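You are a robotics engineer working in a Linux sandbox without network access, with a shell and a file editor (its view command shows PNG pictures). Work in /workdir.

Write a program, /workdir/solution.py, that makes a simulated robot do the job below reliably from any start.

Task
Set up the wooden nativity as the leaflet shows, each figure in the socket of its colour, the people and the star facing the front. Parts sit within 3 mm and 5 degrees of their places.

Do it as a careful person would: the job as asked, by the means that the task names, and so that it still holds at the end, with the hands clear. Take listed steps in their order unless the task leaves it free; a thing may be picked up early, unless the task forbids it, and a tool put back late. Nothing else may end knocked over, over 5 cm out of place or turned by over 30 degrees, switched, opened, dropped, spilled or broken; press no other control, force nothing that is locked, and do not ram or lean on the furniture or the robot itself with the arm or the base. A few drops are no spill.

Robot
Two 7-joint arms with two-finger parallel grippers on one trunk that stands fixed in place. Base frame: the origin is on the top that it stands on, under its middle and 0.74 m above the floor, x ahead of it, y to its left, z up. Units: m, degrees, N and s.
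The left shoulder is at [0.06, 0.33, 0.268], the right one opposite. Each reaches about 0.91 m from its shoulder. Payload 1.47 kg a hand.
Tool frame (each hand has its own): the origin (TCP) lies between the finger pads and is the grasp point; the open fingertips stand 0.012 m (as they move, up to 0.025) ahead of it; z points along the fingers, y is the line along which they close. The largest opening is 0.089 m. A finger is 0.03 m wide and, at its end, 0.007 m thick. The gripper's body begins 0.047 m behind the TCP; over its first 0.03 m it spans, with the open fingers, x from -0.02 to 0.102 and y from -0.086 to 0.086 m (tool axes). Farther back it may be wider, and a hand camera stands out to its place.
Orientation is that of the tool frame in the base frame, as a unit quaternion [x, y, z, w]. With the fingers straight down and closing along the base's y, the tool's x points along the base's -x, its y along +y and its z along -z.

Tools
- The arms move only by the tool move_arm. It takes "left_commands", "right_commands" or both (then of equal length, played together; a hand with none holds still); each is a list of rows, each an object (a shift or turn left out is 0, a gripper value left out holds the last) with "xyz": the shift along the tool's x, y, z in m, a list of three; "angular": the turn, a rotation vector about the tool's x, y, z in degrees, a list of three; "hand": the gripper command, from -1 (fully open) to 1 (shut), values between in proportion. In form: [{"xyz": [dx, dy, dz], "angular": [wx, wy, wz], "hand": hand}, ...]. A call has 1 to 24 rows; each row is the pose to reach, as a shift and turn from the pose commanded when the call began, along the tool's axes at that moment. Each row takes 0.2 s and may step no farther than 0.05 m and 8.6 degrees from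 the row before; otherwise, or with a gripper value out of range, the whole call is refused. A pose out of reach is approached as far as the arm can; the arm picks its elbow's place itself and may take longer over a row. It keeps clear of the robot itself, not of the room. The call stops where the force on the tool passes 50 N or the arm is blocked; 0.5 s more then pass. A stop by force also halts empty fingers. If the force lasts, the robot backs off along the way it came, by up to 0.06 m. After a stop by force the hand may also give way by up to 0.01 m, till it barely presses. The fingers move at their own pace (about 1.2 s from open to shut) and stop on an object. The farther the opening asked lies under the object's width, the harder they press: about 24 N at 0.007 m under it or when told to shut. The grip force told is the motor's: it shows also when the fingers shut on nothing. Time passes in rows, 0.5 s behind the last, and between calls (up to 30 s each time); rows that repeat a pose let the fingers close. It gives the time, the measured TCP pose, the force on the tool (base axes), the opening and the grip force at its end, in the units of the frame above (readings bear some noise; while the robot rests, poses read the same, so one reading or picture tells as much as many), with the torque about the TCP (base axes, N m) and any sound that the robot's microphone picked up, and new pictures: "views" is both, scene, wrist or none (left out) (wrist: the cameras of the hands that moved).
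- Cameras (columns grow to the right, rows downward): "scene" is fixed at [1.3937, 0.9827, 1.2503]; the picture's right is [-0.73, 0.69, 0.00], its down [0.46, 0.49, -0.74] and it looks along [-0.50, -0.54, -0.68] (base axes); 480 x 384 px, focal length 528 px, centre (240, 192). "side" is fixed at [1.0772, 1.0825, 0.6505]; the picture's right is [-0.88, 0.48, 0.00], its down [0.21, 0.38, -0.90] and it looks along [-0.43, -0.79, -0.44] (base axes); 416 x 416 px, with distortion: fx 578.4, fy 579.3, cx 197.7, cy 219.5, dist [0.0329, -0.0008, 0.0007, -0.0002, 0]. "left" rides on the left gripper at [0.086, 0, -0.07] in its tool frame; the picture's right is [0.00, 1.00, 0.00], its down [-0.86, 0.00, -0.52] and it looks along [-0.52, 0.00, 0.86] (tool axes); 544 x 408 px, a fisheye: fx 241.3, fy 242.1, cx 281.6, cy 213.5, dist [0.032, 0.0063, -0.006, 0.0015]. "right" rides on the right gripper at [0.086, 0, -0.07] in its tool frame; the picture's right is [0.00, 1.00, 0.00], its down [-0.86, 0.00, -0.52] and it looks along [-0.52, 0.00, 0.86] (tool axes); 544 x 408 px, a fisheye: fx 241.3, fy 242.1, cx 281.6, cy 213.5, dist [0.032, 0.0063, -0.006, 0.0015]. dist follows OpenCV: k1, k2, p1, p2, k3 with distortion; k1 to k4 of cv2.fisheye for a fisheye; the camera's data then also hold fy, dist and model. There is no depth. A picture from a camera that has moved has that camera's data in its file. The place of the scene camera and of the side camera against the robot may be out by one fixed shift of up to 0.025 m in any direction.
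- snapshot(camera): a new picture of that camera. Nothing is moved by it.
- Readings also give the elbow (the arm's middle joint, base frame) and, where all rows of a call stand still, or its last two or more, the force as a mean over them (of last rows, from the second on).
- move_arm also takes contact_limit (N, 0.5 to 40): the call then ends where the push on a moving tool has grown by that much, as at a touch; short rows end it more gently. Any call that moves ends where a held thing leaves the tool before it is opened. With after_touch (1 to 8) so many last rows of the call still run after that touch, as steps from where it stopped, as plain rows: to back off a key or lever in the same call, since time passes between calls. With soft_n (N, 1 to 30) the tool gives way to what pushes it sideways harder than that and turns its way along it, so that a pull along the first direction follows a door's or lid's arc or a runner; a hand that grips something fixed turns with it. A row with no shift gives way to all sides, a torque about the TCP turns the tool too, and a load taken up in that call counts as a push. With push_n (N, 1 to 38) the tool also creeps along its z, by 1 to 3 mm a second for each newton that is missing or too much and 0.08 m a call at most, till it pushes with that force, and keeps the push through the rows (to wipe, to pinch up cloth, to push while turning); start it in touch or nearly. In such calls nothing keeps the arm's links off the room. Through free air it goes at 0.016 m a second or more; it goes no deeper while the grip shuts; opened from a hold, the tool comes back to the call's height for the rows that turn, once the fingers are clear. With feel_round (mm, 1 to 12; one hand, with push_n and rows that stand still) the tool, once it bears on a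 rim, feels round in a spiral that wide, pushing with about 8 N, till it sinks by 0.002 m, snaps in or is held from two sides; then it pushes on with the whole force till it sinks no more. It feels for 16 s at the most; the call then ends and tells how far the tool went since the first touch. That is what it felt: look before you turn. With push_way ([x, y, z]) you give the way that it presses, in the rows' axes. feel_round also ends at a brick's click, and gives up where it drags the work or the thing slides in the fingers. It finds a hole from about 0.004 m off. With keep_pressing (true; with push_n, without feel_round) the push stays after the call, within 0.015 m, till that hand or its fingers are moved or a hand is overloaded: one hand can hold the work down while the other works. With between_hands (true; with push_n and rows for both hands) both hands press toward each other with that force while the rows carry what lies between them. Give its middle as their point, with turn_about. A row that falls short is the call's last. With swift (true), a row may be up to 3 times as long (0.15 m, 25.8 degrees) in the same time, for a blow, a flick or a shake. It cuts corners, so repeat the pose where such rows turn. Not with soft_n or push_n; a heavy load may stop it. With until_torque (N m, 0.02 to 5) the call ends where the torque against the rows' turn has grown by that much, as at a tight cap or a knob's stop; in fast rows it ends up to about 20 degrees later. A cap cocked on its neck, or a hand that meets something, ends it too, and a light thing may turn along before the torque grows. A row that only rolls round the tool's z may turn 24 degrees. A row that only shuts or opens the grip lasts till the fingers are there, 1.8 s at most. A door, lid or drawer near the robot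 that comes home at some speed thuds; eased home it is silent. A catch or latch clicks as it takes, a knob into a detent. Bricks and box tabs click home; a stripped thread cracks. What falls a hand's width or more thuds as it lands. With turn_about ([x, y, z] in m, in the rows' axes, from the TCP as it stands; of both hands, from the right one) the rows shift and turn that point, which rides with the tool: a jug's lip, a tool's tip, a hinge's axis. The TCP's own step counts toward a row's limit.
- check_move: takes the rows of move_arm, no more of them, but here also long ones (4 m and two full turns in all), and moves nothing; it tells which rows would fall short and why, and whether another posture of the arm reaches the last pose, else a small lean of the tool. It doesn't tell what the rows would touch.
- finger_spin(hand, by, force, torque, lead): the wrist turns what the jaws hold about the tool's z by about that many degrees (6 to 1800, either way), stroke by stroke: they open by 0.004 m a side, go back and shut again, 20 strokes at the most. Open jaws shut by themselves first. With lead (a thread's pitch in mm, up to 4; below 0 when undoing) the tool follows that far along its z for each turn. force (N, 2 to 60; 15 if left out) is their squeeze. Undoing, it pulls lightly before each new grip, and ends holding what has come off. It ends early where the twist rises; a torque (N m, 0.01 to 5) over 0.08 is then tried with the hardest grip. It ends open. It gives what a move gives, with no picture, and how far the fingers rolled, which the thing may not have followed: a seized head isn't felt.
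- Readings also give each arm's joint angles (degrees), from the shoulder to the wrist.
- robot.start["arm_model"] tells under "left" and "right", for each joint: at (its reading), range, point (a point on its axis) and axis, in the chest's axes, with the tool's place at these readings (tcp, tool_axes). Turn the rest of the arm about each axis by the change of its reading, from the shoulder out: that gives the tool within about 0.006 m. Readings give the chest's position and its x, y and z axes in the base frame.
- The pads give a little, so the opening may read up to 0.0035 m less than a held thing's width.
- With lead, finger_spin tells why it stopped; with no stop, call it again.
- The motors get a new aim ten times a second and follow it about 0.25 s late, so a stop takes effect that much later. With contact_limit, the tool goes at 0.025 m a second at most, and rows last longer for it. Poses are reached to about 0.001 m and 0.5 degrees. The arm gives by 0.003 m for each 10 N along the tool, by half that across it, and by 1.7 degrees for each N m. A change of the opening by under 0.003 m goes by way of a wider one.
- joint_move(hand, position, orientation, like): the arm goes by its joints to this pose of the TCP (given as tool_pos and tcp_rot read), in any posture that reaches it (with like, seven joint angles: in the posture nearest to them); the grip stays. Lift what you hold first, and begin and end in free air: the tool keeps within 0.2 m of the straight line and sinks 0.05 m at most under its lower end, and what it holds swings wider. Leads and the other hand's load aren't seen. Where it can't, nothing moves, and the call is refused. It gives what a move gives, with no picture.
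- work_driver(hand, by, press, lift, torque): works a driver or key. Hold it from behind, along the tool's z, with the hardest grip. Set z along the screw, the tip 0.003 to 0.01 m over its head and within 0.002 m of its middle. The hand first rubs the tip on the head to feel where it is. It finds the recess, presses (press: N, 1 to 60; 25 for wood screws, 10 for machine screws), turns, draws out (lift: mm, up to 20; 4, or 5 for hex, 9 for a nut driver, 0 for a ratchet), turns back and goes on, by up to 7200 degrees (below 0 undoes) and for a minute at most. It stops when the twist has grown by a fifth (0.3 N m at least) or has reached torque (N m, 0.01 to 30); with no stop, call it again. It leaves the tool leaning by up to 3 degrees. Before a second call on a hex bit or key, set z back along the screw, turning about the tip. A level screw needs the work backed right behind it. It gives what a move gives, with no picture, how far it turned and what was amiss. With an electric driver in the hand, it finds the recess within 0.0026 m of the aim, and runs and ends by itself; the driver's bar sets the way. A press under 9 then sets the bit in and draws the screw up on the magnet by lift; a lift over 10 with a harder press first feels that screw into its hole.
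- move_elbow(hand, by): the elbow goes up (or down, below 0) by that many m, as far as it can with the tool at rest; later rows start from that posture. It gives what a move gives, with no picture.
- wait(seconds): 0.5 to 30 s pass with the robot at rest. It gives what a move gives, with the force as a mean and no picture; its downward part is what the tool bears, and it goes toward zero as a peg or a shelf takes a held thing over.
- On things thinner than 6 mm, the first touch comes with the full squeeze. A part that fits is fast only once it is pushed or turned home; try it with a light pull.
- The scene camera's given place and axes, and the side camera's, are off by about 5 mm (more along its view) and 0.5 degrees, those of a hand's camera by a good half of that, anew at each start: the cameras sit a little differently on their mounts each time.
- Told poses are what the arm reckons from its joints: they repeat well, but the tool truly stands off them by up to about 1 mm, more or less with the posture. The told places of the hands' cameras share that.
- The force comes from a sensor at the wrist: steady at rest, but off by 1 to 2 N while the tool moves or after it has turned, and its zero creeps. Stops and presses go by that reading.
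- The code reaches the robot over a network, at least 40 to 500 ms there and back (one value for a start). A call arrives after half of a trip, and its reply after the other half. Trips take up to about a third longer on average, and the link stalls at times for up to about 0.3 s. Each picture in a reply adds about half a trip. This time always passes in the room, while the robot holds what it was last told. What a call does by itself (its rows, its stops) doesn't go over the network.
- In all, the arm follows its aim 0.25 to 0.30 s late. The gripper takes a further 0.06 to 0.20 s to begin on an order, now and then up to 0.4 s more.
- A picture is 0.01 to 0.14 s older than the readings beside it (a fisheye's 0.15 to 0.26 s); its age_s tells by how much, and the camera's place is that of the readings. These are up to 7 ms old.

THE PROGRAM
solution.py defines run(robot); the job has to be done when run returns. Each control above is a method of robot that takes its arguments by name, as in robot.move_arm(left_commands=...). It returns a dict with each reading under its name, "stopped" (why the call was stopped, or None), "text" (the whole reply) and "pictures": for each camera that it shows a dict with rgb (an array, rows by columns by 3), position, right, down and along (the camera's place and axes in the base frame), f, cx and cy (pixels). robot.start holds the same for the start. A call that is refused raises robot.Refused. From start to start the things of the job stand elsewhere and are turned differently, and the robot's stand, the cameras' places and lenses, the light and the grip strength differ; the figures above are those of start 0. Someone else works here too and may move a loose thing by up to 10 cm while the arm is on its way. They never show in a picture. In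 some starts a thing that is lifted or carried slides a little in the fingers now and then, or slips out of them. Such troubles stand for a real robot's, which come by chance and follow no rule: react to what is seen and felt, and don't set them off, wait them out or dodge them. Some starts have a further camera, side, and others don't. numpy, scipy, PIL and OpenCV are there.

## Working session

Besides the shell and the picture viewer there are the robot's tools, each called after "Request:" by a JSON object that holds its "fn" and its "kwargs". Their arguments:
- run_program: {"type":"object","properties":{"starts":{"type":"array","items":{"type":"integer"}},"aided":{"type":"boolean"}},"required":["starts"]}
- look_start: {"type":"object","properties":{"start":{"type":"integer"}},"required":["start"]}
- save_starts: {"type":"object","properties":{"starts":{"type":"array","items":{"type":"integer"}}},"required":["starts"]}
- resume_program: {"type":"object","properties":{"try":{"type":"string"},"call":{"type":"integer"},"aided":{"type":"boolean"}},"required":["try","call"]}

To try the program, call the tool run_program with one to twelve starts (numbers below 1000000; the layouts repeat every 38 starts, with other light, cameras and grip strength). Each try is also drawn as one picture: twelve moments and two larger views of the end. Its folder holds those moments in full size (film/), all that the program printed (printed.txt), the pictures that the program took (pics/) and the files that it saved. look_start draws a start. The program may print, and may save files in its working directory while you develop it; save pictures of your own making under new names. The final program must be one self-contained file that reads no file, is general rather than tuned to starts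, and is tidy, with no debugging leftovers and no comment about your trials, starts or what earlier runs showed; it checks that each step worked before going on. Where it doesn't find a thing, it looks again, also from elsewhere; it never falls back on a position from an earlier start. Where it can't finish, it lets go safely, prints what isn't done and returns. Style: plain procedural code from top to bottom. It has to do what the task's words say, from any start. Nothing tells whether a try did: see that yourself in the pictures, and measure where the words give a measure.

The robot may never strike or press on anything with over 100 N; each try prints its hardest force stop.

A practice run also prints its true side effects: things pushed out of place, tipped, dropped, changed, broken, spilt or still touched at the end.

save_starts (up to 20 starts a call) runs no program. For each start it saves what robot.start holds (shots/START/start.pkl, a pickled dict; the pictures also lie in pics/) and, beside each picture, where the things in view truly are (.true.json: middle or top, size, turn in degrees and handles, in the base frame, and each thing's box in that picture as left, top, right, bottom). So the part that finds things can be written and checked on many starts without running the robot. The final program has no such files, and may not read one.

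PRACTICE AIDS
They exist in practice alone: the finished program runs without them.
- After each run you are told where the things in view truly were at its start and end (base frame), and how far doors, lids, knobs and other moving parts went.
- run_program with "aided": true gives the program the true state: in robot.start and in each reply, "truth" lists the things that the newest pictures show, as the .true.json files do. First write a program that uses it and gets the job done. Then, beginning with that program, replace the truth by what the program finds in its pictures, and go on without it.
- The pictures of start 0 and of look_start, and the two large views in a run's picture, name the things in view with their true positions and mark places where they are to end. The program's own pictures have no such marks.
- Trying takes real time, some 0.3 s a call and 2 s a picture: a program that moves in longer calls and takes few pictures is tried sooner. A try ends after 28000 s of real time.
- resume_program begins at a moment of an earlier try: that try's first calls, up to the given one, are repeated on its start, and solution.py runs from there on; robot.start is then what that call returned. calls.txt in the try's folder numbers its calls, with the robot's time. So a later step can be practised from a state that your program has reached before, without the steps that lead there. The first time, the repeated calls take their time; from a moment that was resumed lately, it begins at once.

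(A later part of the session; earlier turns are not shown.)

View /workdir/pics/ends_047.png

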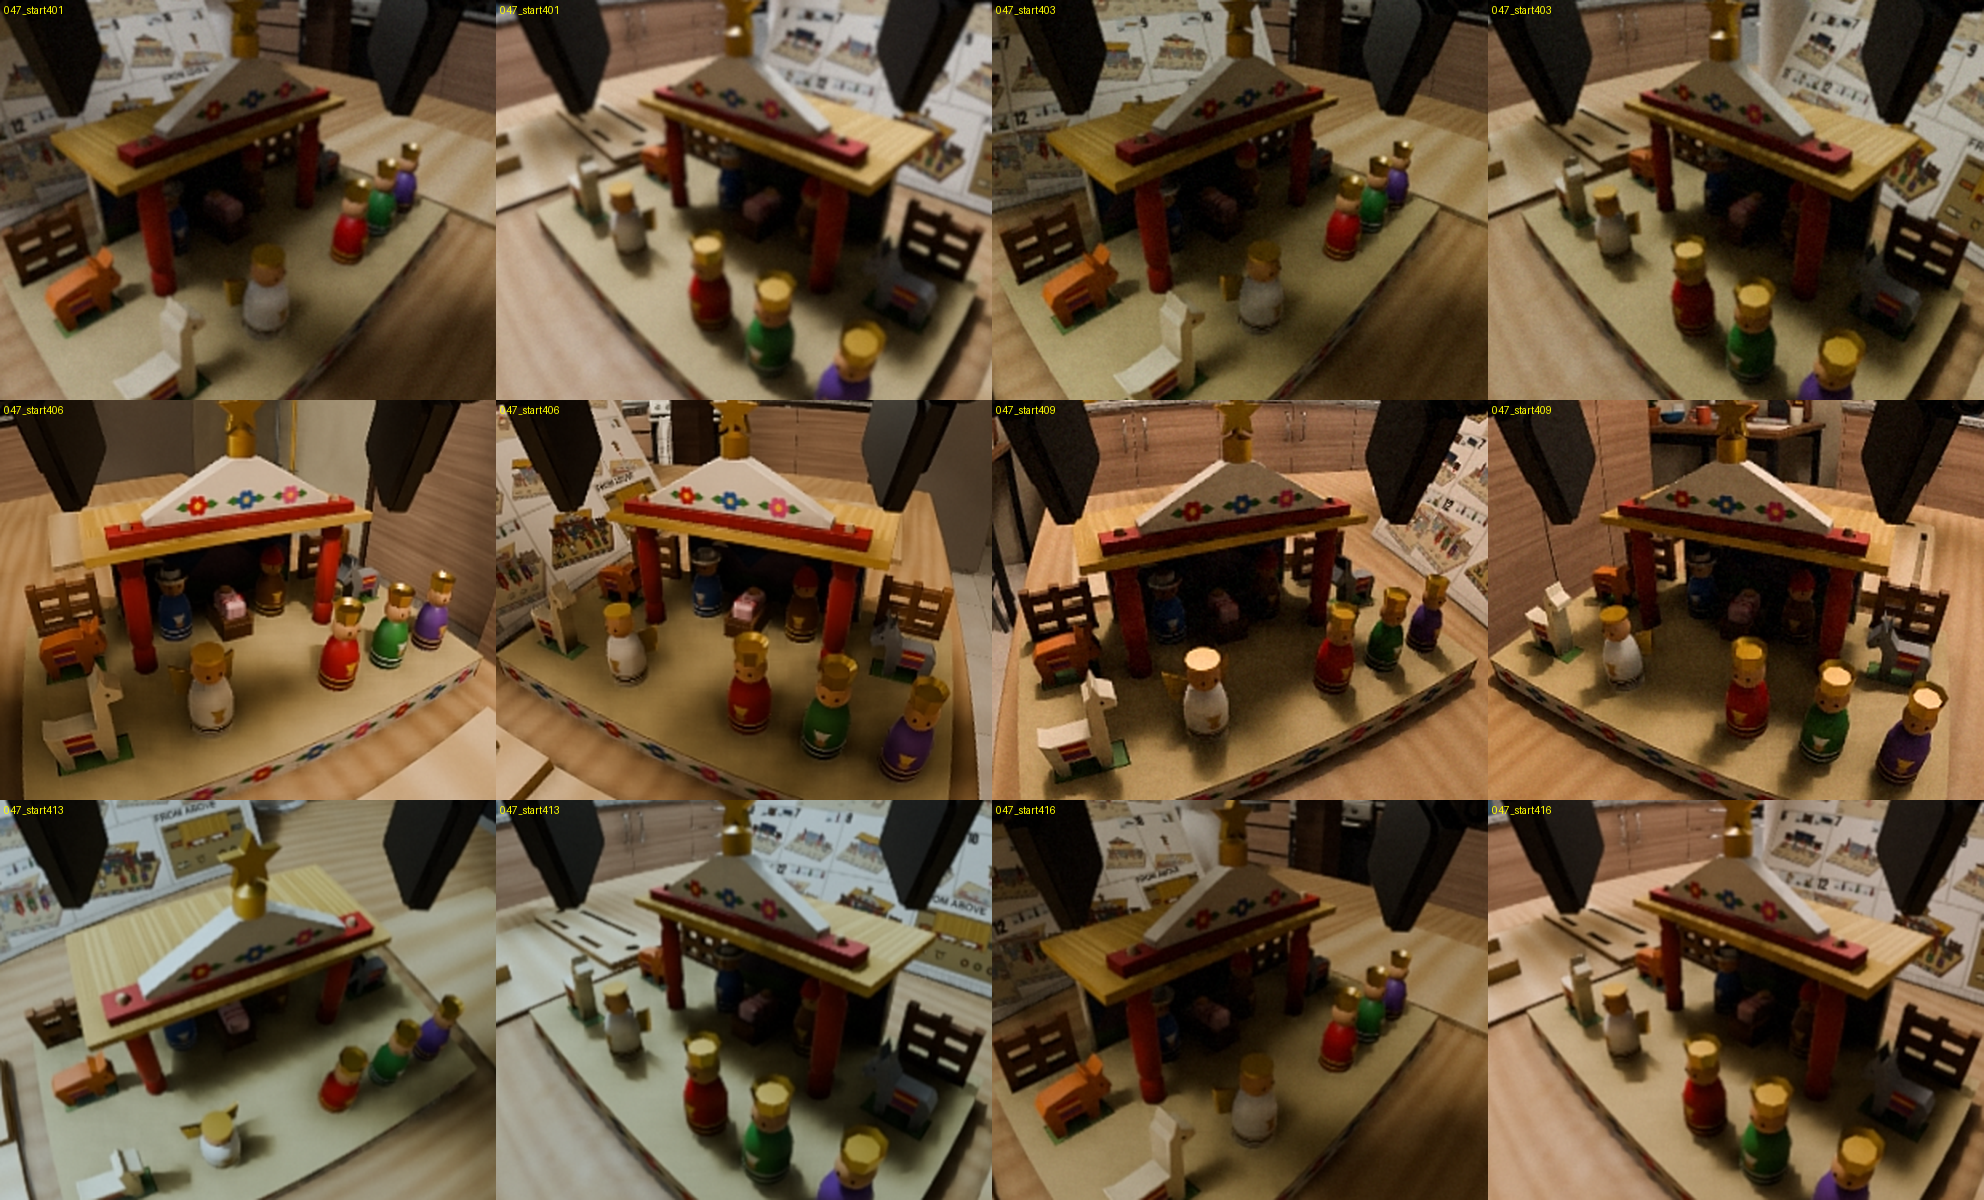

